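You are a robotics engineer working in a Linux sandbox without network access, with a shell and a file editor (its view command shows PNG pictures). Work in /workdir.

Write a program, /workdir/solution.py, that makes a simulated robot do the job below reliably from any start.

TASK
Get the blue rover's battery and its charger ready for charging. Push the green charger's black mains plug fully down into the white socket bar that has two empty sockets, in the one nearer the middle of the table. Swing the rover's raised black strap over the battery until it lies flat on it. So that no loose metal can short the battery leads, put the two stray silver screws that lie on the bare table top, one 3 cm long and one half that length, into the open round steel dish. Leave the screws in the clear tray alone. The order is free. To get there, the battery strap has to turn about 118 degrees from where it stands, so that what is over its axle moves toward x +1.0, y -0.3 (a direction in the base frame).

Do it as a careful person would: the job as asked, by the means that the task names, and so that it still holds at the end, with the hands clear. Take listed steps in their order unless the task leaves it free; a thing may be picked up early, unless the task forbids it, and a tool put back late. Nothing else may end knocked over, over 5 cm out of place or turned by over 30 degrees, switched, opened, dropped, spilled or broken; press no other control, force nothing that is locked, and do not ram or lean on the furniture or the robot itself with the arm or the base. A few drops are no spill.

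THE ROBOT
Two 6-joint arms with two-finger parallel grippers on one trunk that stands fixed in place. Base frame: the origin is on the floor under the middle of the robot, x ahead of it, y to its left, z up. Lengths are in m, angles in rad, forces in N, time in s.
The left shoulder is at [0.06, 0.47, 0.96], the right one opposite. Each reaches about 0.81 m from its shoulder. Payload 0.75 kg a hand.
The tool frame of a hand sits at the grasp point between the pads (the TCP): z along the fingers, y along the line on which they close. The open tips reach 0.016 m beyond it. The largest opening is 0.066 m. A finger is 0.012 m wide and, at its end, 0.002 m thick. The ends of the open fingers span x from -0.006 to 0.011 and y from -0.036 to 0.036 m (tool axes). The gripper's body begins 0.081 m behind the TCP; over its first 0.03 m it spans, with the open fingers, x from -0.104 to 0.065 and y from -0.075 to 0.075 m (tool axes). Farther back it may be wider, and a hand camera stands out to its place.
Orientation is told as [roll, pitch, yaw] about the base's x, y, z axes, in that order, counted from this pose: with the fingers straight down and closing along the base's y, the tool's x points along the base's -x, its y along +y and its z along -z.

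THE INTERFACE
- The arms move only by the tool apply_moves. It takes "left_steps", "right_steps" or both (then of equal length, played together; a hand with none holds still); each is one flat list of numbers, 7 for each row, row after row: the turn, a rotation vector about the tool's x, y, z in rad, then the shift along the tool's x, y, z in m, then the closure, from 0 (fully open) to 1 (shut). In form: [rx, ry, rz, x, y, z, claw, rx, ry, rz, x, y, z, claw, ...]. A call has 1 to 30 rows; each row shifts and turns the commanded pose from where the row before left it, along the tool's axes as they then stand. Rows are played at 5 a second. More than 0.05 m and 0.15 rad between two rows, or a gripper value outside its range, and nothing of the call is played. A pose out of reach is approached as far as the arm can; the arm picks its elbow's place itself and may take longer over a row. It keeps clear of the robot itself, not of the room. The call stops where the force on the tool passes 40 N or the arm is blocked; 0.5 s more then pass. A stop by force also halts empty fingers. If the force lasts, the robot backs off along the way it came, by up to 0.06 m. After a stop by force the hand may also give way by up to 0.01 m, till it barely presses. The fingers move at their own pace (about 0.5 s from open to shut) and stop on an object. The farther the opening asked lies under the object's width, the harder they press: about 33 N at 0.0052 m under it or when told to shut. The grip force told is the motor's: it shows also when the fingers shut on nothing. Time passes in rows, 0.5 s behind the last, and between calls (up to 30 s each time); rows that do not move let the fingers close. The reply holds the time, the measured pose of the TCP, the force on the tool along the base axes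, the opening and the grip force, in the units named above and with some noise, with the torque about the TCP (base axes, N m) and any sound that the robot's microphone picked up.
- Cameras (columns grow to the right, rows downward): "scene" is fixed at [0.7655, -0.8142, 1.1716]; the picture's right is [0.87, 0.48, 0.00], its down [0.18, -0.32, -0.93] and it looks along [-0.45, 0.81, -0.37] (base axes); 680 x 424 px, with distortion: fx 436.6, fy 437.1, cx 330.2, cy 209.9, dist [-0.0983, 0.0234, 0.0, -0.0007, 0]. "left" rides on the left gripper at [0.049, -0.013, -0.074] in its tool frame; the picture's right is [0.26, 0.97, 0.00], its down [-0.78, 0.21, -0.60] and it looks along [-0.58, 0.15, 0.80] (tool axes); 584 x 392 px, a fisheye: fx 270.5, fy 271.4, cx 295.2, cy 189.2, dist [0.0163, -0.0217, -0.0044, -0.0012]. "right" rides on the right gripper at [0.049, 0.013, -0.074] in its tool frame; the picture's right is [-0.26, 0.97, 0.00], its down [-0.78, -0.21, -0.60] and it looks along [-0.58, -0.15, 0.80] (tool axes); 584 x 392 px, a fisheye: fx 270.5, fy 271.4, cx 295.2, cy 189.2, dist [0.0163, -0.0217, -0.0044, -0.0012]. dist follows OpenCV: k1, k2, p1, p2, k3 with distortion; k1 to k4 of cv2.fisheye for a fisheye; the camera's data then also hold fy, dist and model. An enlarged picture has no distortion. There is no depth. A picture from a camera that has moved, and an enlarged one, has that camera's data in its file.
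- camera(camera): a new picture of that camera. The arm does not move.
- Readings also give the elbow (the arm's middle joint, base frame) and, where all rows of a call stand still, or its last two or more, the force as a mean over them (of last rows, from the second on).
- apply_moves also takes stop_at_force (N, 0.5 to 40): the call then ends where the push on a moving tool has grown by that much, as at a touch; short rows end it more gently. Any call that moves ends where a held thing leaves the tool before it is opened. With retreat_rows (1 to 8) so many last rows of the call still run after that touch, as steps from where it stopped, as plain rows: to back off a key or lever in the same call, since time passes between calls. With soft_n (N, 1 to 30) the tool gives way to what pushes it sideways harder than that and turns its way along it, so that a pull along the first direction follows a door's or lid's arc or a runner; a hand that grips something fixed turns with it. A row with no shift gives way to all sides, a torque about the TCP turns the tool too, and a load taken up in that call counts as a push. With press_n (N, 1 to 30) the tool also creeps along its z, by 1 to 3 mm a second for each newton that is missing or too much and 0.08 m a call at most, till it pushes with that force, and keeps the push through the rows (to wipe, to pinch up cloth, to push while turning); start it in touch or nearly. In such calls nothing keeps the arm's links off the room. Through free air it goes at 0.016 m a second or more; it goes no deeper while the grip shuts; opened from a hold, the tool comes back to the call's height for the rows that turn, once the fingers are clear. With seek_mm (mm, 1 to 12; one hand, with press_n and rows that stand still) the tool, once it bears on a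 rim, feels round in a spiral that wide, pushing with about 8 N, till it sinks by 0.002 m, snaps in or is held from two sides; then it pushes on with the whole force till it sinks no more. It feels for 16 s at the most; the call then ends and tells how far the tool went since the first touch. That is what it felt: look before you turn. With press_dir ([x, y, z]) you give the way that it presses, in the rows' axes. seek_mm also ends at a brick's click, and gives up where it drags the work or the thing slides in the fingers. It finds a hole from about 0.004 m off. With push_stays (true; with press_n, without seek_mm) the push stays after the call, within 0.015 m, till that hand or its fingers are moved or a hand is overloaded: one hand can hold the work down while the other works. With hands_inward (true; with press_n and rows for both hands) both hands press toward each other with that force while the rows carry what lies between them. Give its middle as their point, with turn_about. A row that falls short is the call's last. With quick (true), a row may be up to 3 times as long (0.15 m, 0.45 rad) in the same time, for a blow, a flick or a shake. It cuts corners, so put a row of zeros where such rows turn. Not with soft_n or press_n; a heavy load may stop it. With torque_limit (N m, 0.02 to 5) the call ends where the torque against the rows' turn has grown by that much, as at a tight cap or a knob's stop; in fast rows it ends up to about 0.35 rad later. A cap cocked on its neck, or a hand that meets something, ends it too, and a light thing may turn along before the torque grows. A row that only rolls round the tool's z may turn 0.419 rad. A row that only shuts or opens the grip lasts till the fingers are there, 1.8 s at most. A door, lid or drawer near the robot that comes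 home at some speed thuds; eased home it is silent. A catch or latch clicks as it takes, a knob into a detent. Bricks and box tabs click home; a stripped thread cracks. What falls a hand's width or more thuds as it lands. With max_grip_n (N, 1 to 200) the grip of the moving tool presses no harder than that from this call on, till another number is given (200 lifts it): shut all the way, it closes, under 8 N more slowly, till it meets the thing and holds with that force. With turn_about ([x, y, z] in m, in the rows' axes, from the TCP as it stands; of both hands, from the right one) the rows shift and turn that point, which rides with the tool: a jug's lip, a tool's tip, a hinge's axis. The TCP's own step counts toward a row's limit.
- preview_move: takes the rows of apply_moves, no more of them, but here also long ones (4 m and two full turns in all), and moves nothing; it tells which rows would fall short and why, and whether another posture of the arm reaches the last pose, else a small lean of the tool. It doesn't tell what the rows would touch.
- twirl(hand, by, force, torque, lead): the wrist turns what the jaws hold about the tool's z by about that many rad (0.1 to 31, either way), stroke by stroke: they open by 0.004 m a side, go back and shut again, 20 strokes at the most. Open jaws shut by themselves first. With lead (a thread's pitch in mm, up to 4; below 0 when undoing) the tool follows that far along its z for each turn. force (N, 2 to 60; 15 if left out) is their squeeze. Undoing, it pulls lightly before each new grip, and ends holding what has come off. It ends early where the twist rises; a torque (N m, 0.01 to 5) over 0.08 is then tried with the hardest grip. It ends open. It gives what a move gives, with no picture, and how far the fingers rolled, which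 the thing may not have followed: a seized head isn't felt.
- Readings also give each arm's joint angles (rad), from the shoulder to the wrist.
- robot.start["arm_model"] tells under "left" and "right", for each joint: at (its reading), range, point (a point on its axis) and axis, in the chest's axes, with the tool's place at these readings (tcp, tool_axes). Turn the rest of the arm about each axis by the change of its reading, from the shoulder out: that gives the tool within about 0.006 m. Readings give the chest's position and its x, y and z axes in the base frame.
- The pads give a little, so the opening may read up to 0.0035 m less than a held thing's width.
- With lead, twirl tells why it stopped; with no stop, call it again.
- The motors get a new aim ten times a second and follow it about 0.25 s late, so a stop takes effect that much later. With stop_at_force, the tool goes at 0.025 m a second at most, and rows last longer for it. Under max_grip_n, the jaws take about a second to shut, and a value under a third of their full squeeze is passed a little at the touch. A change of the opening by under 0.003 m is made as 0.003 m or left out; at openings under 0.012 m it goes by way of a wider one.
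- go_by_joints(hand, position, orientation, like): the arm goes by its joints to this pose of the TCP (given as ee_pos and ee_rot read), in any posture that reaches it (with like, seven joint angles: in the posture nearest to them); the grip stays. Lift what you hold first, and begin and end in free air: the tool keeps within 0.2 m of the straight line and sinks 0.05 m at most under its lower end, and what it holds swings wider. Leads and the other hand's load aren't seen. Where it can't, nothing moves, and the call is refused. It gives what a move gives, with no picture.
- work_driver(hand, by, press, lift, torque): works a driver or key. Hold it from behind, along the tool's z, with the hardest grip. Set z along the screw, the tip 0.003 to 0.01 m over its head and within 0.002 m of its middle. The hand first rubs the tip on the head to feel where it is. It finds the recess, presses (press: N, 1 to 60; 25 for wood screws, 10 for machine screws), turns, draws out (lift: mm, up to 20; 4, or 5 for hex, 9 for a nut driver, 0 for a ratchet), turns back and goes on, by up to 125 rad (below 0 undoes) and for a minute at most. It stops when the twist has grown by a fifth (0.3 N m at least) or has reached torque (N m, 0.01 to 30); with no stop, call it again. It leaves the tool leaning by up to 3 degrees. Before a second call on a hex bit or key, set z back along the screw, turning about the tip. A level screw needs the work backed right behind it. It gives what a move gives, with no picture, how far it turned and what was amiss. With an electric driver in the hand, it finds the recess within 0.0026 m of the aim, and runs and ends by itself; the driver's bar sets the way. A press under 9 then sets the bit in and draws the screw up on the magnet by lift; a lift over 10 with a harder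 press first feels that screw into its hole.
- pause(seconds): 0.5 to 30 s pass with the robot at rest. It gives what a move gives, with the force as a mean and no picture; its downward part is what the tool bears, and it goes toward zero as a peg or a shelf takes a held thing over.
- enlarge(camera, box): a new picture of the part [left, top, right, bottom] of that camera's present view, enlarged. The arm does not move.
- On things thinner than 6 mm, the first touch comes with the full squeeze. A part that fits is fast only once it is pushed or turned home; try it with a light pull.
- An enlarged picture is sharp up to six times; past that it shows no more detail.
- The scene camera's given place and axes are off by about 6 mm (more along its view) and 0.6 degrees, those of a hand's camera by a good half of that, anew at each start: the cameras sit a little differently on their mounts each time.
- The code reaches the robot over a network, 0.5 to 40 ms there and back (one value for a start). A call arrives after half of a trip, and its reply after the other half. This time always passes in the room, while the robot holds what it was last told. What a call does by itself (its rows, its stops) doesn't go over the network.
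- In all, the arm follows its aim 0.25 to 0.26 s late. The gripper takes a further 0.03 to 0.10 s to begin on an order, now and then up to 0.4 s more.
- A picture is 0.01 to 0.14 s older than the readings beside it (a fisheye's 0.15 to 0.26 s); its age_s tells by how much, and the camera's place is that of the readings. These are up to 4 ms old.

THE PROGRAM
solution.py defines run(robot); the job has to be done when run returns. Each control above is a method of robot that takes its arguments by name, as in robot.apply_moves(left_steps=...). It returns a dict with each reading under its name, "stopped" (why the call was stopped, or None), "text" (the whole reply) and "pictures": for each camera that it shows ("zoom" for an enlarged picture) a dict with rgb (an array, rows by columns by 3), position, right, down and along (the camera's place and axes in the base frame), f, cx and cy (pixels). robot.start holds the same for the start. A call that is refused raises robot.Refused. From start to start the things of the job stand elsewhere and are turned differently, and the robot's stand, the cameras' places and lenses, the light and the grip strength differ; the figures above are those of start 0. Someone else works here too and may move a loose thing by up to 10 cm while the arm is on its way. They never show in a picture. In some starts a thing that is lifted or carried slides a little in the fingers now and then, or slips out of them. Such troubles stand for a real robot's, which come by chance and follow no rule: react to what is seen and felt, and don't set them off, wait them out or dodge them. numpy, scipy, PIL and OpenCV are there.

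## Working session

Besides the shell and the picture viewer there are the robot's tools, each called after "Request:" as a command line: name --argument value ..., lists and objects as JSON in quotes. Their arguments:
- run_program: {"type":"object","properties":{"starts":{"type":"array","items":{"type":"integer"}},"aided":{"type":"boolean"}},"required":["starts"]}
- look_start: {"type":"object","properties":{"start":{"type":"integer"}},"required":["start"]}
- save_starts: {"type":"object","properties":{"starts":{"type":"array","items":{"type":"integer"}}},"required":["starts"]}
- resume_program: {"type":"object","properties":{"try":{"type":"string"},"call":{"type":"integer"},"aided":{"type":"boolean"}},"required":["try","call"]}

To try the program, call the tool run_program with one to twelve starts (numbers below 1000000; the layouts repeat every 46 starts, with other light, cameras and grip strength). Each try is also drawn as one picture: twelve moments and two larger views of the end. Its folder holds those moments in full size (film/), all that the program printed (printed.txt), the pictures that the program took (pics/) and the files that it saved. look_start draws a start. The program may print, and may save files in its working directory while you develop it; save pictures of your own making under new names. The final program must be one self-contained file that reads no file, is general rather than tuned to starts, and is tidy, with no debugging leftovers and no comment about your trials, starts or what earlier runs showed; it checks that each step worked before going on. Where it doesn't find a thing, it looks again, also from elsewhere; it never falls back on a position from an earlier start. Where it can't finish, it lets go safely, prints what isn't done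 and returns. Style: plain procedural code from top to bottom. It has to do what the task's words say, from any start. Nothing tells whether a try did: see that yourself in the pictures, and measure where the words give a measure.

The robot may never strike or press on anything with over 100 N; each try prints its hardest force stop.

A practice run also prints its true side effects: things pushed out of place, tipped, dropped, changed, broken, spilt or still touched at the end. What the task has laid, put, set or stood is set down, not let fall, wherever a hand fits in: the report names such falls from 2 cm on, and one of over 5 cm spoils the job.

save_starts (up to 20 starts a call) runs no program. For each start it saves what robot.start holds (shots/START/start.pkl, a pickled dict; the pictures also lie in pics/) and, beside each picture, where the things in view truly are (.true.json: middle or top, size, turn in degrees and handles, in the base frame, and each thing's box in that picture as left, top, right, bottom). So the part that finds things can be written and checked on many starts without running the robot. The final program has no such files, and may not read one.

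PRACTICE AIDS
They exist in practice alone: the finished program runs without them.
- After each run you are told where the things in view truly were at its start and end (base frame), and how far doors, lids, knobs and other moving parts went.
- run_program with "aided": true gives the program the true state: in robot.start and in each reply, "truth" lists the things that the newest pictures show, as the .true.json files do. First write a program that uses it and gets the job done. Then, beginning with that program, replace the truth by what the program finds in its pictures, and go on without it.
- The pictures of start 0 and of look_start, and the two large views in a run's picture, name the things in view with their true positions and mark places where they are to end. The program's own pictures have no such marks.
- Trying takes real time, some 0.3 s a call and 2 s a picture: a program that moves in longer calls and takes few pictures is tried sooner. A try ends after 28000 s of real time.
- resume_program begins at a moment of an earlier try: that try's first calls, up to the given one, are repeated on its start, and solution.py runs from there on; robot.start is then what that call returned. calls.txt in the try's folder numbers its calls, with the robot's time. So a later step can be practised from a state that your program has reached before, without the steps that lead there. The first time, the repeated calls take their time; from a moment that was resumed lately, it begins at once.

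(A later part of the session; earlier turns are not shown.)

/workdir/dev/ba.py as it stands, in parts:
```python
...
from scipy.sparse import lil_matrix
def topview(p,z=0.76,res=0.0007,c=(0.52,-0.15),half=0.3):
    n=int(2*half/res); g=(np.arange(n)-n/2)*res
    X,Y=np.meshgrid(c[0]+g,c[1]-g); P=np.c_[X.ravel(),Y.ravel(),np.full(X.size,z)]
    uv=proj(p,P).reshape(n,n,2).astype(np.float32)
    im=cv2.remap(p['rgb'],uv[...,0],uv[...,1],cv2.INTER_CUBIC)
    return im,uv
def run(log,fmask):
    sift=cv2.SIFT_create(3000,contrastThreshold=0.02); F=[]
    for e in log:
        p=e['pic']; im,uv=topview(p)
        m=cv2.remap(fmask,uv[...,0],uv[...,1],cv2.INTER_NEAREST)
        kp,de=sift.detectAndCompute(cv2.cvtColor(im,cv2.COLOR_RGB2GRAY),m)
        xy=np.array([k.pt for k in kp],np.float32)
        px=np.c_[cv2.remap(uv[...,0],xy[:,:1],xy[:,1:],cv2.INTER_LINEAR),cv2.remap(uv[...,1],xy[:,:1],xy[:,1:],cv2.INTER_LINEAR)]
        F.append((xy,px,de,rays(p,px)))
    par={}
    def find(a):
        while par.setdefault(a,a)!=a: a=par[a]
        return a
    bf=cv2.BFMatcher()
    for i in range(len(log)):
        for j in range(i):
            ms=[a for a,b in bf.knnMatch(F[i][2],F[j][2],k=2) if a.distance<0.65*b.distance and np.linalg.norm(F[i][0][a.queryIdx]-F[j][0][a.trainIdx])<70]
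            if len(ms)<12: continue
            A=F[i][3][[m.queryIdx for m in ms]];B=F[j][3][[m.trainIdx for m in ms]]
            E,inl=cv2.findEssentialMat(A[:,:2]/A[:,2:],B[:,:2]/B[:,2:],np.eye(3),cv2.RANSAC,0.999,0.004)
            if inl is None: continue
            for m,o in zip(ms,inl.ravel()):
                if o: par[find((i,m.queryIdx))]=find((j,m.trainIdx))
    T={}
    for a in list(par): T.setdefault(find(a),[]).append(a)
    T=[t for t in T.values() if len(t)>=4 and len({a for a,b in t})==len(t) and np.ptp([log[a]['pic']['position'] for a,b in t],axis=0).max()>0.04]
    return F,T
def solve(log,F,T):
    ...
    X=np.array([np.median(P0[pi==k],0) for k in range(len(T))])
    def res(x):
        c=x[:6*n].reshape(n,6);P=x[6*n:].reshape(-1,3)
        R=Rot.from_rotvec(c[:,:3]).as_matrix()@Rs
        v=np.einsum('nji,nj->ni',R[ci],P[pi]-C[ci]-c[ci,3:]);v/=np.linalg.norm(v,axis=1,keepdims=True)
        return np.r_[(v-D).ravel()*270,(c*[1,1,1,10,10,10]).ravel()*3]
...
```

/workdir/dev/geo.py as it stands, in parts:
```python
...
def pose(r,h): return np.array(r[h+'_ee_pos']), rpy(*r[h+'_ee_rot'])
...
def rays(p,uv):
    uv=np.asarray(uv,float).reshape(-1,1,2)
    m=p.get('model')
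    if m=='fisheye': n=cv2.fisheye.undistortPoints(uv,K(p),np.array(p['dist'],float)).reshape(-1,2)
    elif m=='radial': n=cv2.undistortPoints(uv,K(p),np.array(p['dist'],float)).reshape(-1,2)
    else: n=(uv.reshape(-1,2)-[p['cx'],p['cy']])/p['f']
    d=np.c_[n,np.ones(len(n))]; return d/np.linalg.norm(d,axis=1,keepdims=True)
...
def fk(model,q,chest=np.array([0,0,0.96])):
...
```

```bash
cd /workdir; cat >> dev/geo.py <<'E'
SH={'right':np.array([0.06,-0.47,0.96]),'left':np.array([0.06,0.47,0.96])}
E
python3 - <<'E'
import sys; sys.path.insert(0,'dev')
from geo import *
for s in (0,1):
  st,log=pickle.load(open(f'runs/004_start{s}/log.pkl','rb'))
  m=st['arm_model']['right']
  P=np.array(m['point']); print(np.linalg.norm(P[3]-P[1]),np.linalg.norm(P[5]-P[3]),np.linalg.norm(P[5]-m['tcp']))
  for e in log[:20:2]:
    p,R=pose(e['last'],'right'); p2,R2=fk(m,e['last']['right_joint angles'])
    c=e['pic']
    print(np.round((p2-p)*1000,1),np.round(np.degrees(Rot.from_matrix(R2@R.T).as_rotvec()),2), np.round(R.T@(c['position']-p),4), np.round(R.T@c['along'],3),np.round(R.T@c['right'],3))
for s in range(8):
  st=pickle.load(open(f'shots/{s}/start.pkl','rb'))
  for h in ('right','left'):
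    p,R=pose(st,h); c=st['pictures'][h]
    print(s,h,np.round(R.T@(c['position']-p),4), np.round(R.T@c['along'],3),np.round(R.T@c['right'],3),c['f'],c['cx'],c['cy'],c['rgb'].shape,c.get('model'),c['dist'])
E
```

```text
0.3058749254188712 0.3000117664359183 0.1998108355420196
[-0.1  0.3  0.1] [ 0.03 -0.03 -0.02] [ 0.0481  0.0117 -0.0728] [-0.576 -0.151  0.803] [-0.255  0.967 -0.001]
[ 0.6 -0.4 -0.2] [-0.04 -0.05 -0.05] [ 0.048   0.0118 -0.073 ] [-0.576 -0.152  0.803] [-0.255  0.967 -0.   ]
[-0.2  0.4 -0.4] [-0.01  0.02  0.02] [ 0.0482  0.0119 -0.0728] [-0.576 -0.151  0.803] [-0.255  0.967 -0.002]
[-0.4  0.  -0.1] [-0.02 -0.    0.03] [ 0.0483  0.0116 -0.0727] [-0.576 -0.152  0.803] [-0.256  0.967 -0.001]
[ 0.2 -0.4 -0.1] [-0.06  0.04 -0.  ] [ 0.0488  0.0118 -0.0729] [-0.577 -0.151  0.803] [-0.255  0.967 -0.001]
[ 0.3 -0.2  0.3] [ 0.05 -0.06  0.02] [ 0.049   0.0116 -0.0728] [-0.578 -0.151  0.802] [-0.255  0.967 -0.002]
[ 0.2 -0.  -0.2] [ 0.07 -0.01  0.07] [ 0.0497  0.0123 -0.0727] [-0.579 -0.151  0.802] [-0.255  0.967 -0.002]
[-0.2  0.7 -0.5] [-0.02  0.09 -0.03] [ 0.0493  0.0138 -0.0723] [-0.578 -0.154  0.801] [-0.256  0.967  0.   ]
[ 0.2 -0.4 -0.8] [-0.07  0.14 -0.08] [ 0.0492  0.0137 -0.0727] [-0.579 -0.152  0.801] [-0.255  0.967 -0.001]
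[ 0.1  0.2 -0.3] [ 0.01 -0.   -0.07] [ 0.0489  0.0138 -0.0727] [-0.578 -0.153  0.802] [-0.255  0.967  0.   ]
0.3058261761197037 0.2999318089166269 0.19981491435826304
[-0.5 -0.   0.5] [ 0.1  -0.03  0.06] [ 0.0482  0.0124 -0.073 ] [-0.578 -0.152  0.802] [-0.255  0.967 -0.001]
[ 0.   0.1 -0.4] [-0.01  0.08 -0.03] [ 0.0478  0.0125 -0.0735] [-0.577 -0.153  0.802] [-0.255  0.967  0.001]
[-0.2  0.2 -0.2] [ 0.02 -0.03 -0.03] [ 0.0482  0.0122 -0.0729] [-0.577 -0.153  0.802] [-0.256  0.967  0.   ]
[ 0.2 -0.4  0.2] [ 0.01 -0.05  0.  ] [ 0.0477  0.0122 -0.073 ] [-0.578 -0.152  0.802] [-0.254  0.967  0.   ]
[-0.4 -0.  -0. ] [-0.05  0.06 -0.01] [ 0.0483  0.0121 -0.0733] [-0.577 -0.153  0.802] [-0.254  0.967  0.001]
[0.1 0.  0. ] [-0.01 -0.06  0.06] [ 0.0482  0.0121 -0.0729] [-0.578 -0.153  0.802] [-0.254  0.967  0.002]
[ 0.   0.2 -0.4] [ 0.01  0.01 -0.08] [ 0.0488  0.0122 -0.0731] [-0.576 -0.154  0.803] [-0.256  0.967  0.001]
[-0.2 -0.  -0.1] [-0.    0.02 -0.09] [ 0.0493  0.0132 -0.0731] [-0.576 -0.153  0.803] [-0.256  0.967  0.   ]
[-0.   0.5  0.6] [-0.03 -0.16 -0.06] [ 0.0492  0.0131 -0.073 ] [-0.575 -0.152  0.804] [-0.256  0.967 -0.001]
[ 0.2 -0.3 -0.4] [-0.04 -0.06 -0.03] [ 0.0494  0.0132 -0.0735] [-0.575 -0.152  0.804] [-0.254  0.967  0.001]
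0 right [ 0.0482  0.0117 -0.0729] [-0.576 -0.15   0.804] [-0.254  0.967 -0.001] 270.5 295.2 189.2 (392, 584, 3) fisheye [ 0.0163 -0.0217 -0.0044 -0.0012]
0 left [ 0.0482 -0.0139 -0.0731] [-0.576  0.156  0.802] [ 0.258  0.966 -0.002] 270.5 295.2 189.2 (392, 584, 3) fisheye [ 0.0163 -0.0217 -0.0044 -0.0012]
1 right [ 0.0478  0.0125 -0.0732] [-0.577 -0.153  0.802] [-0.256  0.967  0.   ] 270.5 295.2 189.2 (392, 584, 3) fisheye [ 0.0163 -0.0217 -0.0044 -0.0012]
1 left [ 0.0478 -0.0134 -0.0735] [-0.577  0.154  0.802] [ 0.258  0.966 -0.   ] 270.5 295.2 189.2 (392, 584, 3) fisheye [ 0.0163 -0.0217 -0.0044 -0.0012]
2 right [ 0.0487  0.0141 -0.0731] [-0.576 -0.155  0.803] [-0.26   0.966 -0.   ] 270.5 295.2 189.2 (392, 584, 3) fisheye [ 0.0163 -0.0217 -0.0044 -0.0012]
2 left [ 0.049  -0.0119 -0.0737] [-0.576  0.151  0.803] [0.255 0.967 0.   ] 270.5 295.2 189.2 (392, 584, 3) fisheye [ 0.0163 -0.0217 -0.0044 -0.0012]
3 right [ 0.0477  0.014  -0.0725] [-0.576 -0.154  0.803] [-0.257  0.966 -0.   ] 270.5 295.2 189.2 (392, 584, 3) fisheye [ 0.0163 -0.0217 -0.0044 -0.0012]
3 left [ 0.0486 -0.0122 -0.0731] [-0.578  0.154  0.801] [ 0.255  0.967 -0.002] 270.5 295.2 189.2 (392, 584, 3) fisheye [ 0.0163 -0.0217 -0.0044 -0.0012]
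4 right [ 0.05    0.0138 -0.0728] [-0.576 -0.154  0.803] [-0.258  0.966  0.001] 270.5 295.2 189.2 (392, 584, 3) fisheye [ 0.0163 -0.0217 -0.0044 -0.0012]
4 left [ 0.0497 -0.0128 -0.0737] [-0.577  0.154  0.802] [ 0.256  0.967 -0.001] 270.5 295.2 189.2 (392, 584, 3) fisheye [ 0.0163 -0.0217 -0.0044 -0.0012]
5 right [ 0.0473  0.012  -0.0699] [-0.576 -0.151  0.804] [-0.255  0.967 -0.001] 270.5 295.2 189.2 (392, 584, 3) fisheye [ 0.0163 -0.0217 -0.0044 -0.0012]
5 left [ 0.0492 -0.0134 -0.0735] [-0.575  0.155  0.803] [ 0.258  0.966 -0.002] 270.5 295.2 189.2 (392, 584, 3) fisheye [ 0.0163 -0.0217 -0.0044 -0.0012]
6 right [ 0.0475  0.0128 -0.0729] [-0.576 -0.153  0.803] [-0.255  0.967  0.002] 270.5 295.2 189.2 (392, 584, 3) fisheye [ 0.0163 -0.0217 -0.0044 -0.0012]
6 left [ 0.048  -0.0129 -0.0736] [-0.576  0.151  0.804] [0.258 0.966 0.002] 270.5 295.2 189.2 (392, 584, 3) fisheye [ 0.0163 -0.0217 -0.0044 -0.0012]
7 right [ 0.0481  0.0124 -0.0729] [-0.577 -0.152  0.802] [-0.255  0.967 -0.001] 270.5 295.2 189.2 (392, 584, 3) fisheye [ 0.0163 -0.0217 -0.0044 -0.0012]
7 left [ 0.0483 -0.0132 -0.0737] [-0.579  0.154  0.801] [0.257 0.967 0.   ] 270.5 295.2 189.2 (392, 584, 3) fisheye [ 0.0163 -0.0217 -0.0044 -0.0012]
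```

```bash
cd /workdir; cat > dev/lib1.py <<'E'
import numpy as np, cv2, pickle, time
from scipy.spatial.transform import Rotation as Rot
R0=np.diag([-1.,1,-1])
def rpy(r,p,y): return Rot.from_euler('xyz',[r,p,y]).as_matrix()@R0
def pose(r,h): return np.array(r[h+'_ee_pos']), rpy(*r[h+'_ee_rot'])
def truth(r,name): return [t for t in r['truth'] if t['name']==name][0]
def rv(v): return Rot.from_rotvec(v).as_matrix()
def Rx(a): return rv([a,0,0])
def Ry(a): return rv([0,a,0])
def Rz(a): return rv([0,0,a])
SIDE={'right':1,'left':-1}
SH={'right':np.array([0.06,-0.47,0.96]),'left':np.array([0.06,0.47,0.96])}
L1,L2,L3,OFF=0.3059,0.3,0.1998,0.1974
TT=Ry(-np.pi/2)@R0
def fk(h,q):
    s=SIDE[h];A=Rz(s*q[0]);B=A@Ry(q[1]+q[2]-np.pi/2)
    R=B@Rx(s*q[3])@Ry(q[4])@Rx(s*q[5])@TT
    return SH[h]+(A@Ry(q[1]+OFF-np.pi/2))[:,0]*L1+B[:,0]*L2+R[:,2]*L3,R
def ik(h,p,R):
    s=SIDE[h];w=p-R[:,2]*L3-SH[h];az=np.arctan2(w[1],w[0]);d=np.linalg.norm(w)
    if d>L1+L2-1e-4: return None
    bend=np.pi-np.arccos((L1**2+L2**2-d*d)/(2*L1*L2))
    el=np.arcsin(w[2]/d)+np.arccos((L1**2+d*d-L2**2)/(2*L1*d))
    q2=np.pi/2-OFF-el;q4=bend+OFF
    M=(Rz(az)@Ry(q2+q4-np.pi/2)).T@R@TT.T
    a,b,c=Rot.from_matrix(M).as_euler('XYX')
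    return np.array([s*az,q2,q4,s*a,b,s*c])
def ok(q): return q is not None and q[1]<1.17 and q[2]>0.75 and q[4]<2.1 and abs(q[5])<2.95 and abs(q[3])<1.5
def joints(r,h): return np.delete(r[h+'_joint angles'],2)
def lean(h,p,tilt,yaw):
    d=p-SH[h];az=np.arctan2(d[1],d[0])
    return Rz(az)@Ry(-tilt)@Rz(yaw-az)@R0
class Arm:
    def __init__(s,robot,h):
        s.robot=robot;s.h=h;s.r=robot.start;s.p,s.R=pose(s.r,h);s.claw=0;s.log=[]
    def play(s,path,hold=1,**k):
        rows=[];p0,Ra=s.p,s.R
        for p,R in path:
            rows.append([*Rot.from_matrix(Ra.T@R).as_rotvec(),*(Ra.T@(p-p0)),s.claw]);p0,Ra=p,R
        rows+=[[0]*6+[s.claw]]*hold
        for i in range(0,len(rows),30):
            s.r=s.robot.apply_moves(**{s.h+'_steps':[float(v) for row in rows[i:i+30] for v in row]},**k)
            if s.r['stopped']: break
        s.p,s.R=p0,Ra
        if s.r['stopped'] or 'out of reach' in s.r['text']:
            print('STOP',s.r['stopped'],'reach' if 'out of reach' in s.r['text'] else '')
            s.p,s.R=pose(s.r,s.h)
        s.log.append(dict(cmd=ik(s.h,s.p,s.R),q=joints(s.r,s.h),r={k:v for k,v in s.r.items() if k not in('pictures','truth')}))
        return s.r
    def goj(s,p,R,step=0.04,**k):
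        qa=ik(s.h,s.p,s.R);qb=ik(s.h,np.array(p),R)
        n=1
        while True:
            path=[fk(s.h,qa+(qb-qa)*i/n) for i in range(n+1)]
            if all(np.linalg.norm(a[0]-b[0])<step and Rot.from_matrix(a[1].T@b[1]).magnitude()<0.14 for a,b in zip(path,path[1:])): break
            n+=1
        return s.play(path[1:],**k)
    def gol(s,p,R=None,step=0.04,**k):
        R=s.R if R is None else R;p=np.array(p);v=Rot.from_matrix(s.R.T@R).as_rotvec()
        n=int(max(np.linalg.norm(p-s.p)/step,np.linalg.norm(v)/0.14))+1
        return s.play([(s.p+(p-s.p)*i/n,s.R@rv(v*i/n)) for i in range(1,n+1)],**k)
E
python3 - <<'E'
import sys; sys.path.insert(0,'dev')
from lib1 import *
st=pickle.load(open('shots/3/start.pkl','rb'))
for h in SIDE:
    p,R=pose(st,h);q=joints(st,h);p2,R2=fk(h,q);print(p2-p,np.abs(R2-R).max(),ik(h,p,R)-q)
for d in (0.55,0.58,0.6,0.62,0.65,0.68,0.7):
    for t in range(0,60,5):
        p=SH['right']+[d,0,0];p[2]=0.74;R=lean('right',p,np.radians(t),0);q=ik('right',p-R[:,2]*0.016,R)
        if ok(q): print(d,t,q.round(2));break
E
cat dev/lib1.py > solution.py; cat >> solution.py <<'E'
def run(robot):
    log=[]
    A=Arm(robot,'right');B=Arm(robot,'left')
    B.goj([0.3,0.3,1.1],rpy(0,0,0))
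    def snap(A):
        c=robot.camera(camera=A.h)
        log.append(dict(hand=A.h,pic=c['pictures'][A.h],last={k:v for k,v in A.r.items() if k!='pictures'},cmd=ik(A.h,A.p,A.R)))
    rng=np.random.default_rng(1)
    n=0
    while n<50:
        p=rng.uniform([0.33,-0.4,0.87],[0.68,-0.05,1.0]);tilt=rng.uniform(-0.1,0.7);yaw=rng.uniform(-1.6,2.2)
        R=rv(rng.normal(0,0.12,3))@lean('right',p,tilt,yaw)
        if not ok(ik('right',p,R)): continue
        n+=1
        A.goj(p,R,hold=2);snap(A)
    for base in ([0.4,-0.31,0.85],[0.56,-0.15,0.82]):
      p=np.array(base);A.goj(p+[0,0,0.08],lean('right',p,0.3*(p[0]>0.5),0));A.goj(p,lean('right',p,0.3*(p[0]>0.5),0))
      for ax in (0,2):
        for sg in (1,-1,1):
            for i in range(8):
                A.gol(A.p+np.eye(3)[ax]*0.003*sg,hold=0)
    pickle.dump((robot.start,log,A.log),open('log.pkl','wb'))
E
```

```text
[ 0.00032244  0.00056262 -0.00033316] 0.0019270033454339445 [-4.09361152e-05 -2.96486240e-03  2.42435806e-03 -1.13911985e-03
 -1.03113848e-03 -2.64054450e-04]
[-0.00015969 -0.00053107 -0.00019229] 0.002957779796140714 [-0.00150874 -0.00174364  0.00236235  0.0017083  -0.00068016  0.00163015]
0.55 0 [0.   0.95 1.06 0.   1.13 0.  ]
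0.58 0 [0.   1.09 0.78 0.   1.27 0.  ]
0.6 5 [0.   1.1  0.77 0.   1.19 0.  ]
0.62 10 [0.   1.11 0.75 0.   1.1  0.  ]
0.65 20 [0.   1.09 0.82 0.   0.88 0.  ]
0.68 30 [0.   1.1  0.86 0.   0.66 0.  ]
0.7 35 [0.   1.15 0.81 0.   0.58 0.  ]
```

Request:
run_program --starts '[0,1,2]' --aided true

```text
start 0: the program ran to its end; ended at 233 s after 201 calls; force stops 0; side effects: none; picture: runs/005_start0/film.png
truly, at the start (base frame, m): battery charger plug middle [0.516, -0.228, 0.761], turned -20.0 degrees; socket middle [0.402, -0.31, 0.768], turned 90.0 degrees; battery strap middle [0.522, 0.259, 0.88], turned to 120.0 degrees (shut -3.0, open 170.0); long screw middle [0.581, -0.152, 0.742], turned -73.0 degrees; steel parts dish middle [0.619, -0.243, 0.752], turned 154.0 degrees; short screw middle [0.492, -0.411, 0.742], turned 83.0 degrees; balance wire middle [0.5, 0.121, 0.798]; balance wire middle [0.503, 0.119, 0.799]; balance wire middle [0.506, 0.118, 0.798]; balance wire middle [0.508, 0.118, 0.798]; balance board middle [0.39, 0.055, 0.744], turned 90.0 degrees; start button middle [0.457, -0.038, 0.788], slid to -0.0 (shut 0.0, open 0.002); balance board lead middle [0.394, 0.011, 0.746]; battery power lead middle [0.534, 0.092, 0.799]; battery return lead middle [0.545, 0.09, 0.796]; charger mode switch middle [0.457, -0.08, 0.789], slid to 0.0 (shut 0.0, open 0.01)
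truly, at the end (base frame, m): battery charger plug middle [0.516, -0.228, 0.761], turned -20.0 degrees; socket middle [0.402, -0.31, 0.768], turned 90.0 degrees; battery strap middle [0.522, 0.259, 0.88], turned to 120.0 degrees (shut -3.0, open 170.0); long screw middle [0.581, -0.152, 0.742], turned -73.0 degrees; steel parts dish middle [0.619, -0.243, 0.752], turned 154.0 degrees; short screw middle [0.492, -0.411, 0.742], turned 83.0 degrees; charge current dial middle [0.458, -0.121, 0.793], turned to 0.0 degrees (shut 0.0, open 180.0); main switch middle [0.655, -0.04, 0.774], slid to 0.0 (shut 0.0, open 0.01); battery charger cord middle [0.499, -0.24, 0.754]; charger mode switch middle [0.457, -0.08, 0.789], slid to 0.0 (shut 0.0, open 0.01); yellow battery plug middle [0.55, -0.021, 0.747], turned -90.0 degrees; switch box middle [0.655, -0.02, 0.755], turned 90.0 degrees; start button middle [0.457, -0.038, 0.788], slid to -0.0 (shut 0.0, open 0.002); battery charger middle [0.435, -0.085, 0.762], turned 90.0 degrees; cross screwdriver middle [0.74, -0.23, 0.755], turned 95.0 degrees; white balance plug middle [0.506, 0.023, 0.743], turned 40.0 degrees
truly, parts that move: battery strap turns from -3 (shut) to 170 (open) degrees: 120 at the start, 120 to 120 on the way, 120 at the end; start button slides from 0 (shut) to 2 (open) mm: -0 at the start, -0 to -0 on the way, -0 at the end; charger mode switch slides from 0 (shut) to 10 (open) mm: 0 at the start, 0 to 0 on the way, 0 at the end; drive wheel turns from 0 (shut) to 360 (open) degrees: 0 at the start, 0 to 0 on the way, 0 at the end; charge current dial turns from 0 (shut) to 180 (open) degrees: 0 at the start, 0 to 0 on the way, 0 at the end; main switch slides from 0 (shut) to 10 (open) mm: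 0 at the start, 0 to 0 on the way, 0 at the end; kitchen scale tare button slides from 0 (shut) to 2 (open) mm: -0 at the start, -0 to -0 on the way, -0 at the end

start 1: the program ran to its end; ended at 232 s after 201 calls; force stops 0; side effects: none; picture: runs/005_start1/film.png
truly, at the start (base frame, m): battery charger plug middle [0.551, -0.242, 0.761], turned -173.0 degrees; socket middle [0.402, -0.31, 0.768], turned 90.0 degrees; battery strap middle [0.522, 0.259, 0.88], turned to 120.0 degrees (shut -3.0, open 170.0); long screw middle [0.609, -0.078, 0.742], turned -84.0 degrees; steel parts dish middle [0.649, -0.225, 0.752], turned 78.0 degrees; short screw middle [0.552, -0.317, 0.742], turned 160.0 degrees; motor nut middle [0.491, 0.228, 0.827], turned 75.0 degrees; balance wire middle [0.5, 0.121, 0.798]; balance wire middle [0.503, 0.119, 0.799]; balance wire middle [0.506, 0.118, 0.798]; balance wire middle [0.508, 0.118, 0.798]; balance board middle [0.39, 0.055, 0.744], turned 90.0 degrees; battery power lead middle [0.534, 0.092, 0.799]; balance board lead middle [0.394, 0.011, 0.746]; drive wheel middle [0.443, 0.258, 0.778], turned to 0.0 degrees (shut 0.0, open 360.0); start button middle [0.457, -0.038, 0.788], slid to -0.0 (shut 0.0, open 0.002)
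truly, at the end (base frame, m): battery charger plug middle [0.551, -0.242, 0.761], turned -173.0 degrees; socket middle [0.402, -0.31, 0.768], turned 90.0 degrees; battery strap middle [0.522, 0.259, 0.88], turned to 120.0 degrees (shut -3.0, open 170.0); long screw middle [0.609, -0.078, 0.742], turned -84.0 degrees; steel parts dish middle [0.678, -0.176, 0.752], turned 71.0 degrees; short screw middle [0.552, -0.317, 0.742], turned 160.0 degrees; battery charger cord middle [0.492, -0.199, 0.753]; charge current dial middle [0.458, -0.121, 0.793], turned to 0.0 degrees (shut 0.0, open 180.0); main switch middle [0.655, -0.04, 0.774], slid to 0.0 (shut 0.0, open 0.01); charger mode switch middle [0.457, -0.08, 0.789], slid to 0.0 (shut 0.0, open 0.01); yellow battery plug middle [0.55, -0.021, 0.747], turned -90.0 degrees; switch box middle [0.655, -0.02, 0.755], turned 90.0 degrees; battery charger middle [0.435, -0.085, 0.762], turned 90.0 degrees; start button middle [0.457, -0.038, 0.788], slid to -0.0 (shut 0.0, open 0.002); cross screwdriver middle [0.74, -0.23, 0.755], turned 95.0 degrees; white balance plug middle [0.506, 0.022, 0.743], turned 40.0 degrees
truly, parts that move: battery strap turns from -3 (shut) to 170 (open) degrees: 120 at the start, 120 to 120 on the way, 120 at the end; drive wheel turns from 0 (shut) to 360 (open) degrees: 0 at the start, 0 to 0 on the way, 0 at the end; start button slides from 0 (shut) to 2 (open) mm: -0 at the start, -0 to -0 on the way, -0 at the end; charge current dial turns from 0 (shut) to 180 (open) degrees: 0 at the start, 0 to 0 on the way, 0 at the end; charger mode switch slides from 0 (shut) to 10 (open) mm: 0 at the start, 0 to 0 on the way, 0 at the end; main switch slides from 0 (shut) to 10 (open) mm: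 0 at the start, 0 to 0 on the way, 0 at the end; kitchen scale tare button slides from 0 (shut) to 2 (open) mm: -0 at the start, -0 to -0 on the way, -0 at the end

start 2: the program ran to its end; ended at 236 s after 201 calls; force stops 0; side effects: none; picture: runs/005_start2/film.png
truly, at the start (base frame, m): battery charger plug middle [0.48, -0.255, 0.761], turned 48.0 degrees; socket middle [0.352, -0.26, 0.768], turned 90.0 degrees; battery strap middle [0.472, 0.309, 0.88], turned to 120.0 degrees (shut -3.0, open 170.0); long screw middle [0.528, -0.125, 0.742], turned -172.0 degrees; steel parts dish middle [0.59, -0.2, 0.752], turned 90.0 degrees; short screw middle [0.532, -0.286, 0.742], turned 72.0 degrees; charge current dial middle [0.408, -0.071, 0.793], turned to 0.0 degrees (shut 0.0, open 180.0); charger mode switch middle [0.407, -0.03, 0.789], slid to 0.0 (shut 0.0, open 0.01); battery charger cord middle [0.467, -0.204, 0.754]; battery charger middle [0.385, -0.035, 0.762], turned 90.0 degrees; start button middle [0.407, 0.012, 0.788], slid to -0.0 (shut 0.0, open 0.002); balance wire middle [0.45, 0.171, 0.798]; balance wire middle [0.453, 0.169, 0.799]; balance board middle [0.34, 0.105, 0.744], turned 90.0 degrees; balance wire middle [0.456, 0.168, 0.798]; balance board lead middle [0.344, 0.061, 0.746]
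truly, at the end (base frame, m): battery charger plug middle [0.48, -0.255, 0.761], turned 48.0 degrees; socket middle [0.352, -0.26, 0.768], turned 90.0 degrees; battery strap middle [0.472, 0.309, 0.88], turned to 120.0 degrees (shut -3.0, open 170.0); long screw middle [0.528, -0.125, 0.742], turned -172.0 degrees; steel parts dish middle [0.59, -0.2, 0.752], turned 90.0 degrees; short screw middle [0.532, -0.286, 0.742], turned 72.0 degrees; cross screwdriver middle [0.69, -0.18, 0.755], turned 95.0 degrees; battery charger cord middle [0.467, -0.204, 0.754]; wire offcut middle [0.675, -0.068, 0.741], turned 48.0 degrees; main switch middle [0.605, 0.01, 0.774], slid to 0.0 (shut 0.0, open 0.01); nut driver middle [0.74, -0.18, 0.755], turned 87.0 degrees; charge current dial middle [0.408, -0.071, 0.793], turned to 0.0 degrees (shut 0.0, open 180.0); wire offcut middle [0.662, -0.309, 0.741], turned -32.0 degrees; switch box middle [0.605, 0.03, 0.755], turned 90.0 degrees; yellow battery plug middle [0.5, 0.029, 0.747], turned -90.0 degrees; plastic offcut middle [0.7, -0.315, 0.746], turned -163.0 degrees
truly, parts that move: battery strap turns from -3 (shut) to 170 (open) degrees: 120 at the start, 120 to 120 on the way, 120 at the end; charge current dial turns from 0 (shut) to 180 (open) degrees: 0 at the start, 0 to 0 on the way, 0 at the end; charger mode switch slides from 0 (shut) to 10 (open) mm: 0 at the start, 0 to 0 on the way, 0 at the end; start button slides from 0 (shut) to 2 (open) mm: -0 at the start, -0 to -0 on the way, -0 at the end; drive wheel turns from 0 (shut) to 360 (open) degrees: 0 at the start, 0 to 0 on the way, 0 at the end; main switch slides from 0 (shut) to 10 (open) mm: 0 at the start, 0 to 0 on the way, 0 at the end; kitchen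 scale tare button slides from 0 (shut) to 2 (open) mm: -0 at the start, -0 to -0 on the way, -0 at the end
```

```bash
cd /workdir; python3 - <<'E'
import sys; sys.path.insert(0,'dev')
from lib1 import *
np.set_printoptions(linewidth=200,suppress=True,precision=1)
for s in (0,1,2):
    st,log,al=pickle.load(open(f'runs/005_start{s}/log.pkl','rb'))
    cmd=np.array([e['cmd'] for e in al]);q=np.array([e['q'] for e in al])
    e=(cmd-q)[1:50]*1000;d=np.sign(np.diff(cmd[:50],axis=0))
    for j in range(6):
        big=np.abs(np.diff(cmd[:50,j]))>0.06
        print(s,j,'pos %.1f±%.1f'%(e[big&(d[:,j]>0),j].mean(),e[big&(d[:,j]>0),j].std()),'neg %.1f±%.1f'%(e[big&(d[:,j]<0),j].mean(),e[big&(d[:,j]<0),j].std()),end=' | ')
    print()
st,log,al=pickle.load(open(f'runs/005_start0/log.pkl','rb'))
for e in al[101:150]:
    print(fk('right',e['cmd'])[0][[0,2]]*1000,(np.array(e['r']['right_ee_pos'])-fk('right',e['cmd'])[0])*1000,(e['cmd']-e['q'])[[0,1,2,4]]*1000,e['r']['right_wrist_force'])
E
```

```text
0 0 pos 4.0±1.6 neg -1.0±3.3 | 0 1 pos 3.1±4.9 neg -29.1±7.3 | 0 2 pos 9.2±4.1 neg -3.5±6.8 | 0 3 pos -10.1±7.4 neg -12.7±14.4 | 0 4 pos 2.1±5.0 neg -7.2±4.5 | 0 5 pos 13.3±12.6 neg 0.3±8.1 | 
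1 0 pos 2.8±1.6 neg -2.7±2.0 | 1 1 pos 4.5±3.8 neg -28.5±7.3 | 1 2 pos 9.8±2.8 neg -2.1±5.3 | 1 3 pos -0.7±6.7 neg -3.1±9.7 | 1 4 pos 0.5±6.1 neg -6.9±3.4 | 1 5 pos 2.5±6.4 neg -2.3±7.6 | 
2 0 pos 2.4±2.5 neg -0.8±2.8 | 2 1 pos 7.0±3.9 neg -26.2±8.2 | 2 2 pos 7.9±4.7 neg -5.9±7.1 | 2 3 pos -2.9±8.4 neg -6.7±7.5 | 2 4 pos 1.4±4.7 neg -5.2±6.6 | 2 5 pos 5.3±8.0 neg -2.3±5.9 | 
[560. 820.] [1.9 2.4 4.8] [ -1.7  -2.9  20.5 -13. ] [3.7, 1.7, 6.0]
[563. 820.] [-1.9  1.8  0.5] [-4.7 -0.6  2.4 -4.2] [-17.7, -11.0, 1.8]
[566. 820.] [-2.7  3.5  0.2] [-7.7 -1.   1.9 -4.3] [-20.9, -12.5, 1.4]
[569. 820.] [-2.7  2.6  0.7] [-6.6  1.7 -1.9 -3.2] [-21.6, -12.8, 1.8]
[572. 820.] [-2.6  3.3  0.8] [-6.6 -0.3  1.8 -4.9] [-20.9, -12.2, 1.3]
[575. 820.] [-2.3  2.9  1. ] [-5.5 -1.1  3.1 -5.3] [-22.2, -13.0, 1.3]
[578. 820.] [-2.8  3.7  1.6] [-7.3 -0.8  6.  -7.6] [-22.3, -12.3, 1.7]
[581. 820.] [-2.7  3.2  2.3] [-8.2  4.9 -0.7 -4.5] [-22.0, -12.7, 1.4]
[584. 820.] [-3.1  2.9  1.7] [-7.   2.8 -0.9 -5.2] [-22.4, -12.6, 1.4]
[581. 820.] [-0.   2.9  1.6] [ -4.2  -8.1  20.3 -15.5] [3.2, 1.8, 4.4]
[578. 820.] [-0.6  0.8 -4.7] [ -1.3 -18.8  20.  -14.6] [11.8, 6.5, 1.6]
[575. 820.] [ -0.7  -0.8 -10.4] [  1.5 -29.1  22.1 -16.3] [16.4, 10.1, -0.9]
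[572. 820.] [ -2.   -2.1 -17.6] [  4.4 -39.3  17.8  -9.9] [19.8, 12.8, -3.3]
[569. 820.] [ -2.7  -2.1 -21.7] [  3.4 -47.3  21.1 -14.2] [23.4, 13.7, -6.2]
[566. 820.] [ -3.  -2. -22.] [  3.3 -48.   22.9 -14.3] [24.5, 14.4, -6.4]
[563. 820.] [ -3.4  -2.8 -21.9] [  4.3 -45.6  15.4 -11.2] [24.2, 13.1, -6.1]
[560. 820.] [ -3.2  -2.5 -22.3] [  4.3 -47.9  17.5 -11. ] [22.7, 14.2, -5.5]
[563. 820.] [ -6.3  -2.4 -22.2] [  1.3 -36.6  -0.6  -2.2] [0.7, -0.2, -6.5]
[566. 820.] [ -5.4  -0.2 -15.9] [ -1.7 -27.   -0.1  -2.3] [-8.7, -5.3, -4.1]
[569. 820.] [ -4.7   0.9 -10.9] [ -3.6 -17.3  -2.9  -2.2] [-12.1, -7.0, -2.3]
[572. 820.] [-3.2  1.3 -4.6] [-2.6 -7.3 -0.2 -2.9] [-16.9, -9.9, -0.1]
[575. 820.] [-2.1  2.8  1.7] [-4.5  2.9  1.1 -4.3] [-22.2, -11.9, 0.9]
[578. 820.] [-2.6  2.9  2. ] [-3.3  2.2  1.  -4.6] [-22.1, -12.4, 2.0]
[581. 820.] [-2.5  2.8  1.4] [-4.2  2.9 -0.7 -1.5] [-23.0, -13.2, 2.0]
[584. 820.] [-2.2  2.7  0.9] [-4.   1.8 -0.9 -1.2] [-23.4, -13.1, 1.4]
[584. 823.] [-2.8  1.8 -2.2] [-2.  -2.4 -2.3 -0.6] [-16.4, -10.0, 0.6]
[584. 826.] [-3.8  1.4 -5. ] [-2.  -6.5 -2.8 -2. ] [-17.5, -9.7, -0.5]
[584. 829.] [-3.9  0.5 -7.9] [ -2.  -10.6  -3.4  -2.3] [-15.2, -8.6, -2.9]
[584. 832.] [-3.5  0.4 -9.3] [ -2.  -14.5  -1.2  -1.6] [-7.1, -3.4, -2.3]
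[584. 835.] [ -4.3   0.2 -12.2] [ -2.  -18.4  -4.2   0.3] [-5.7, -3.1, -4.0]
[584. 838.] [ -5.4  -0.7 -15.5] [ -2.  -22.2  -5.3   0.1] [-10.9, -5.5, -5.7]
[584. 841.] [ -4.7  -0.4 -15.5] [ -0.  -25.9   0.5  -4.9] [-9.6, -5.2, -4.8]
[584. 844.] [ -5.1  -0.7 -18. ] [ -0.  -29.5   0.1  -2.9] [-9.6, -5.0, -5.8]
[584. 841.] [ -4.7  -0.4 -14.3] [ -0.  -25.9   3.5  -8.9] [7.1, 3.8, -1.4]
[584. 838.] [ -3.6   0.4 -11.2] [ -0.  -21.2   6.7  -9.9] [6.3, 4.1, -0.3]
[584. 835.] [-3.   0.7 -7.9] [ -0.  -17.4   9.8 -11.7] [9.2, 6.6, 0.7]
[584. 832.] [-2.1  1.1 -4.7] [ -0.  -13.5  10.8 -13.6] [9.6, 5.6, 1.6]
[584. 829.] [-1.2  1.7 -1.5] [ -0.   -9.6  13.6 -11.3] [8.6, 5.9, 3.4]
[584. 826.] [-0.7  2.   1.1] [ -0.   -5.5  15.2 -13. ] [7.9, 4.2, 4.2]
[584. 823.] [-0.4  2.2  2.8] [ -0.   -1.4  11.7 -12.6] [7.1, 5.1, 4.5]
[584. 820.] [-0.5  2.1  4.3] [ -0.   -0.2  14.1 -15.2] [-5.5, -2.8, 4.2]
[584. 823.] [-0.3  2.2  1.2] [-0.  -4.4 11.7 -7.6] [-1.8, -0.7, 2.7]
[584. 826.] [-0.8  1.9 -2.1] [-0.  -8.5  9.2 -4. ] [-3.8, -2.5, 0.4]
[584. 829.] [-1.2  1.7 -5.3] [ -0.  -12.6   5.6  -1.3] [0.7, 1.7, -0.2]
[584. 832.] [-2.4  0.8 -8.7] [ -0.  -16.5   2.8   0.4] [-0.4, 0.9, -1.4]
[584. 835.] [ -3.4   0.2 -12. ] [ -0.  -20.4   0.8   0.3] [-3.1, -2.6, -3.6]
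[584. 838.] [ -3.9  -0.2 -14.2] [ -0.  -24.2   1.7  -2.9] [-4.3, -2.0, -4.0]
[584. 841.] [ -4.8  -0.8 -17.2] [ -0.  -27.9  -1.5  -1.9] [-4.8, -3.3, -6.1]
[584. 844.] [ -4.6  -0.5 -18.5] [ -0.  -31.5   0.1  -2.9] [1.1, 0.8, -6.0]
```

```bash
cd /workdir; sed -i 's/st,log=pickle.load(open(d+.\/log.pkl.,.rb.))/st,log=pickle.load(open(d+"\/log.pkl","rb"))[:2]/; s/res=0.0007,c=(0.52,-0.15),half=0.3/res=0.0008,c=(0.58,-0.1),half=0.42/; s/len(t)>=4 and/len(t)>=3 and/' dev/ba.py; for s in 0 1 2; do time python3 dev/ba.py runs/005_start$s > dev/ba$s.txt; head -3 dev/ba$s.txt; done
```

```text
tracks 1000 obs 5927 median res 0.307952795520183 per cam [153  85 118 174  99 120 111  46 129  92 120 151  60  99 150 106  66 192
 122 128  97 148 129 128  86 141  42  83 131 201  91 126 161 187 105 164
 136  48 145 139  92  79 119 143 116  57 136 102 159 115]
tracks 834 obs 5040 median res 0.37255031618328954 per cam [116  96  99 150 102 112 122  42 122  84 123 117  51  71 126  95  69 180
 116 116  76 154  76  85  96 120  24  50 100 155  71  94 139 159  89 120
 111  32 117 104  92  73 106 105  99  48 113  84 131 108]
tracks 1112 obs 6391 median res 0.3537755678842892 per cam [113 119 167 186 149 132 114  56 209 108 151 140  61 120 108 100  76 188
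 148 114  93 149 111 120  94 182  69  97 163 216  67 122 190 185 124 139
 144  67 159  62 158  92 130 140 151  78 120 116 157 137]
real	0m39.347s
user	0m54.569s
sys	0m3.388s

real	0m33.466s
user	0m45.199s
sys	0m2.800s

real	0m40.998s
user	0m57.716s
sys	0m3.599s
```

```bash
cd /workdir; cat > dev/anchor.py <<'E'
import sys; sys.path.insert(0,'/workdir/dev')
from geo import *
from lib1 import truth
def tri(Cs,Ds):
    w=np.ones(len(Cs))
    for it in range(10):
        M=(np.eye(3)-Ds[:,:,None]*Ds[:,None,:])*w[:,None,None]
        X=np.linalg.solve(M.sum(0),np.einsum('nij,nj->i',M,Cs))
        v=X-Cs; r=np.linalg.norm(v-Ds*np.sum(v*Ds,1)[:,None],axis=1)
        w=1/(1+(r/0.001)**2)
    return X,np.median(r),len(Cs)
def blobs(score,thr,amin,amax):
    n,lab,st,ce=cv2.connectedComponentsWithStats((score>thr).astype(np.uint8))
    return ce[(st[:,4]>=amin)&(st[:,4]<=amax)]
def anchors(d):
    st,log=pickle.load(open(d+'/log.pkl','rb'))[:2];C,R,X=pickle.load(open(d+'/ba.pkl','rb'))
    o=np.array(truth(st,'socket')['centre'])-[0.402,-0.31,0.768]
    pts={'hA':([0.402,-0.3005,0.773],'dark'),'hB':([0.402,-0.3195,0.773],'dark'),'hC':([0.402,-0.4005,0.773],'dark'),'hD':([0.402,-0.4195,0.773],'dark'),
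         'start':([0.457,-0.038,0.79],'green'),'main':([0.655,-0.04,0.776],'red'),'yel':([0.55,-0.021,0.749],'yellow')}
    out={}
    for name,(P,kind) in pts.items():
        P=np.array(P)+o;Cs=[];Ds=[]
        for e,c,r in zip(log,C,R):
            p=e['pic'];im=p['rgb'].astype(np.float32);g=im.mean(2)
            if kind=='dark': B=blobs(1-g/(cv2.medianBlur(g.astype(np.uint8),21)+1.),0.35,4,150)
            if kind=='green': B=blobs((im[...,1]-np.maximum(im[...,0],im[...,2])),25,6,900)
            if kind=='red': B=blobs((im[...,0]-2*np.maximum(im[...,1],im[...,2])),10,6,900)
            if kind=='yellow': B=blobs((np.minimum(im[...,0],im[...,1]*1.2)-2*im[...,2]),30,15,3000)
            if not len(B): continue
            D=rays(p,B)@r.T;v=P-c;dist=np.linalg.norm(v-D*(D@v)[:,None],axis=1)
            for k in np.where(dist<0.02)[0]: Cs.append(c);Ds.append(D[k])
        Cs=np.array(Cs);Ds=np.array(Ds);rng=np.random.default_rng(0);cands=[]
        for it in range(400):
            i,j=rng.choice(len(Cs),2,replace=False)
            if np.linalg.norm(np.cross(Ds[i],Ds[j]))<0.2: continue
            Y=tri(Cs[[i,j]],Ds[[i,j]])[0];v=Y-Cs;rr=np.linalg.norm(v-Ds*np.sum(v*Ds,1)[:,None],axis=1)
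            cands.append(((rr<0.002).sum(),Y,rr<0.002))
        mx=max(c[0] for c in cands);good=[c for c in cands if c[0]>0.6*mx]
        if kind=='dark': best=max(good,key=lambda c:c[0]+(1 if name in('hA','hC') else -1)*c[1][1]*2000)
        else: best=max(good,key=lambda c:c[0])
        Y,m,n=tri(Cs[best[2]],Ds[best[2]]);out[name]=(Y,P)
        print(name,np.round((Y-P)*1000,1),round(m*1000,2),n)
    return out
if __name__=='__main__':
    for d in sys.argv[1:]:
        a=anchors(d);pickle.dump(a,open(d+'/anch.pkl','wb'))
E
python3 dev/anchor.py runs/005_start0 runs/005_start1 runs/005_start2
```

```text
hA [0.4 6.5 8.3] 0.74 19
hB [0.1 7.2 8. ] 0.65 18
hC [-1.6  5.6  6.8] 0.58 9
hD [-1.3  5.7  5.3] 0.71 7
start [ 4.5 -2.4  4.7] 0.31 25
main [-2.5 -6.8 -0.7] 0.38 36
yel [ 0.3 -7.2  4.2] 0.51 29
hA [ 8.6  5.2 -3. ] 0.42 19
hB [ 8.8  5.  -3.4] 0.52 16
hC [ 9.9  0.4 -4.5] 0.65 9
hD [10.3 -0.2 -5.8] 0.3 7
start [ 6.2  7.8 -2.9] 0.33 20
main [8.1 9.7 1.9] 0.32 35
yel [ 7.5  6.4 -0.2] 0.36 27
hA [ 1.3 -3.3  2.5] 0.65 15
hB [ 2.  -3.6  2.5] 0.65 12
hC [ 4.1 -7.7  4.3] 0.68 7
hD [ 4.9 -9.6  2.3] 1.08 8
start [-5.6  0.9 -3.4] 0.36 12
main [-3.7  6.4 -1.2] 0.48 29
yel [-3.9  1.2 -3.7] 0.81 18
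```

```bash
cd /workdir; python3 - <<'E'
s=open('dev/ba.py').read()
a=s.index('    def res(x):');b=s.index("if __name__")
new='''    Cn=C.copy();R=Rs.copy();m=len(T)
    def skew(v):
        S=np.zeros(v.shape[:-1]+(3,3));S[...,0,1]=-v[...,2];S[...,0,2]=v[...,1];S[...,1,2]=-v[...,0];return S-np.swapaxes(S,-1,-2)
    for it in range(60):
        v=X[pi]-Cn[ci];d=np.linalg.norm(v,axis=1);u=v/d[:,None];W=np.einsum('nij,nj->ni',R[ci],D)
        r=(u-W)*270;e=np.linalg.norm(r,axis=1);sc=max(0.35,6*0.8**it);w=1/(1+(e/sc)**2)
        Jp=(np.eye(3)-u[:,:,None]*u[:,None,:])/d[:,None,None]*270;Jc=np.concatenate([skew(W)*270,-Jp],2)
        U=np.zeros((n,6,6));np.add.at(U,ci,np.einsum('n,nki,nkj->nij',w,Jc,Jc));V=np.zeros((m,3,3));np.add.at(V,pi,np.einsum('n,nki,nkj->nij',w,Jp,Jp))
        gc=np.zeros((n,6));np.add.at(gc,ci,np.einsum('n,nki,nk->ni',w,Jc,r));gp=np.zeros((m,3));np.add.at(gp,pi,np.einsum('n,nki,nk->ni',w,Jp,r))
        pr=np.array([1,1,1,10,10,10.])**2*4;U+=np.diag(pr);gc+=pr*np.c_[Rot.from_matrix(R@np.swapaxes(Rs,1,2)).as_rotvec(),Cn-C]
        V+=np.eye(3)*300;B=np.zeros((n,6,m,3));B[ci,:,pi,:]=np.einsum('n,nki,nkj->nij',w,Jc,Jp);B=B.reshape(6*n,m,3)
        Vi=np.linalg.inv(V);BV=np.einsum('amj,mjk->amk',B,Vi).reshape(6*n,-1);B=B.reshape(6*n,-1)
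        S=-BV@B.T
        for k in range(n): S[6*k:6*k+6,6*k:6*k+6]+=U[k]
        dc=-np.linalg.solve(S,gc.ravel()-BV@gp.ravel());dp=-np.einsum('mij,mj->mi',Vi,gp+(B.T@dc).reshape(m,3));dc=dc.reshape(n,6)
        R=Rot.from_rotvec(dc[:,:3]).as_matrix()@R;Cn+=dc[:,3:];X+=np.clip(dp,-0.05,0.05)
    print('tracks',len(T),'obs',len(ci),'median res',np.median(e))
    return Cn,R,X
'''
open('dev/ba.py','w').write(s[:a]+new+s[b:])
E
for s in 0 1 2; do python3 dev/ba.py runs/005_start$s > dev/ba$s.txt; head -1 dev/ba$s.txt; done; python3 dev/anchor.py runs/005_start0 runs/005_start1 runs/005_start2
```

```text
tracks 1000 obs 5927 median res 0.2451583678675304
tracks 834 obs 5040 median res 0.25299297345762306
tracks 1112 obs 6391 median res 0.23996530379042774
hA [1.3 2.9 7.7] 0.29 19
hB [1.1 3.5 7.4] 0.36 18
hC [0.4 1.1 5.6] 0.38 10
hD [0.4 1.5 5.2] 0.33 9
start [ 3.1 -4.9  3.3] 0.35 26
main [-2.7 -6.8 -3. ] 0.42 36
yel [-1.  -8.7  2. ] 0.48 28
hA [ 6.   4.4 -1.9] 0.26 19
hB [ 6.1  4.4 -2.2] 0.3 18
hC [ 7.  -0.8 -3.9] 0.46 9
hD [ 7.1 -1.1 -4.4] 0.48 8
start [ 4.6  6.4 -2.5] 0.27 20
main [6.4 7.7 0.1] 0.31 35
yel [ 5.5  4.7 -0.8] 0.38 27
hA [ 0.9 -3.   4.6] 0.37 16
hB [ 1.3 -3.   4.7] 0.31 14
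hC [ 3.5 -8.3  4.6] 0.37 12
hD [ 3.9 -8.3  4.5] 0.47 11
start [-5.  -0.6 -1.4] 0.24 12
main [-3.9  4.3 -0.9] 0.4 29
yel [-3.9 -0.6 -2.2] 0.79 18
```

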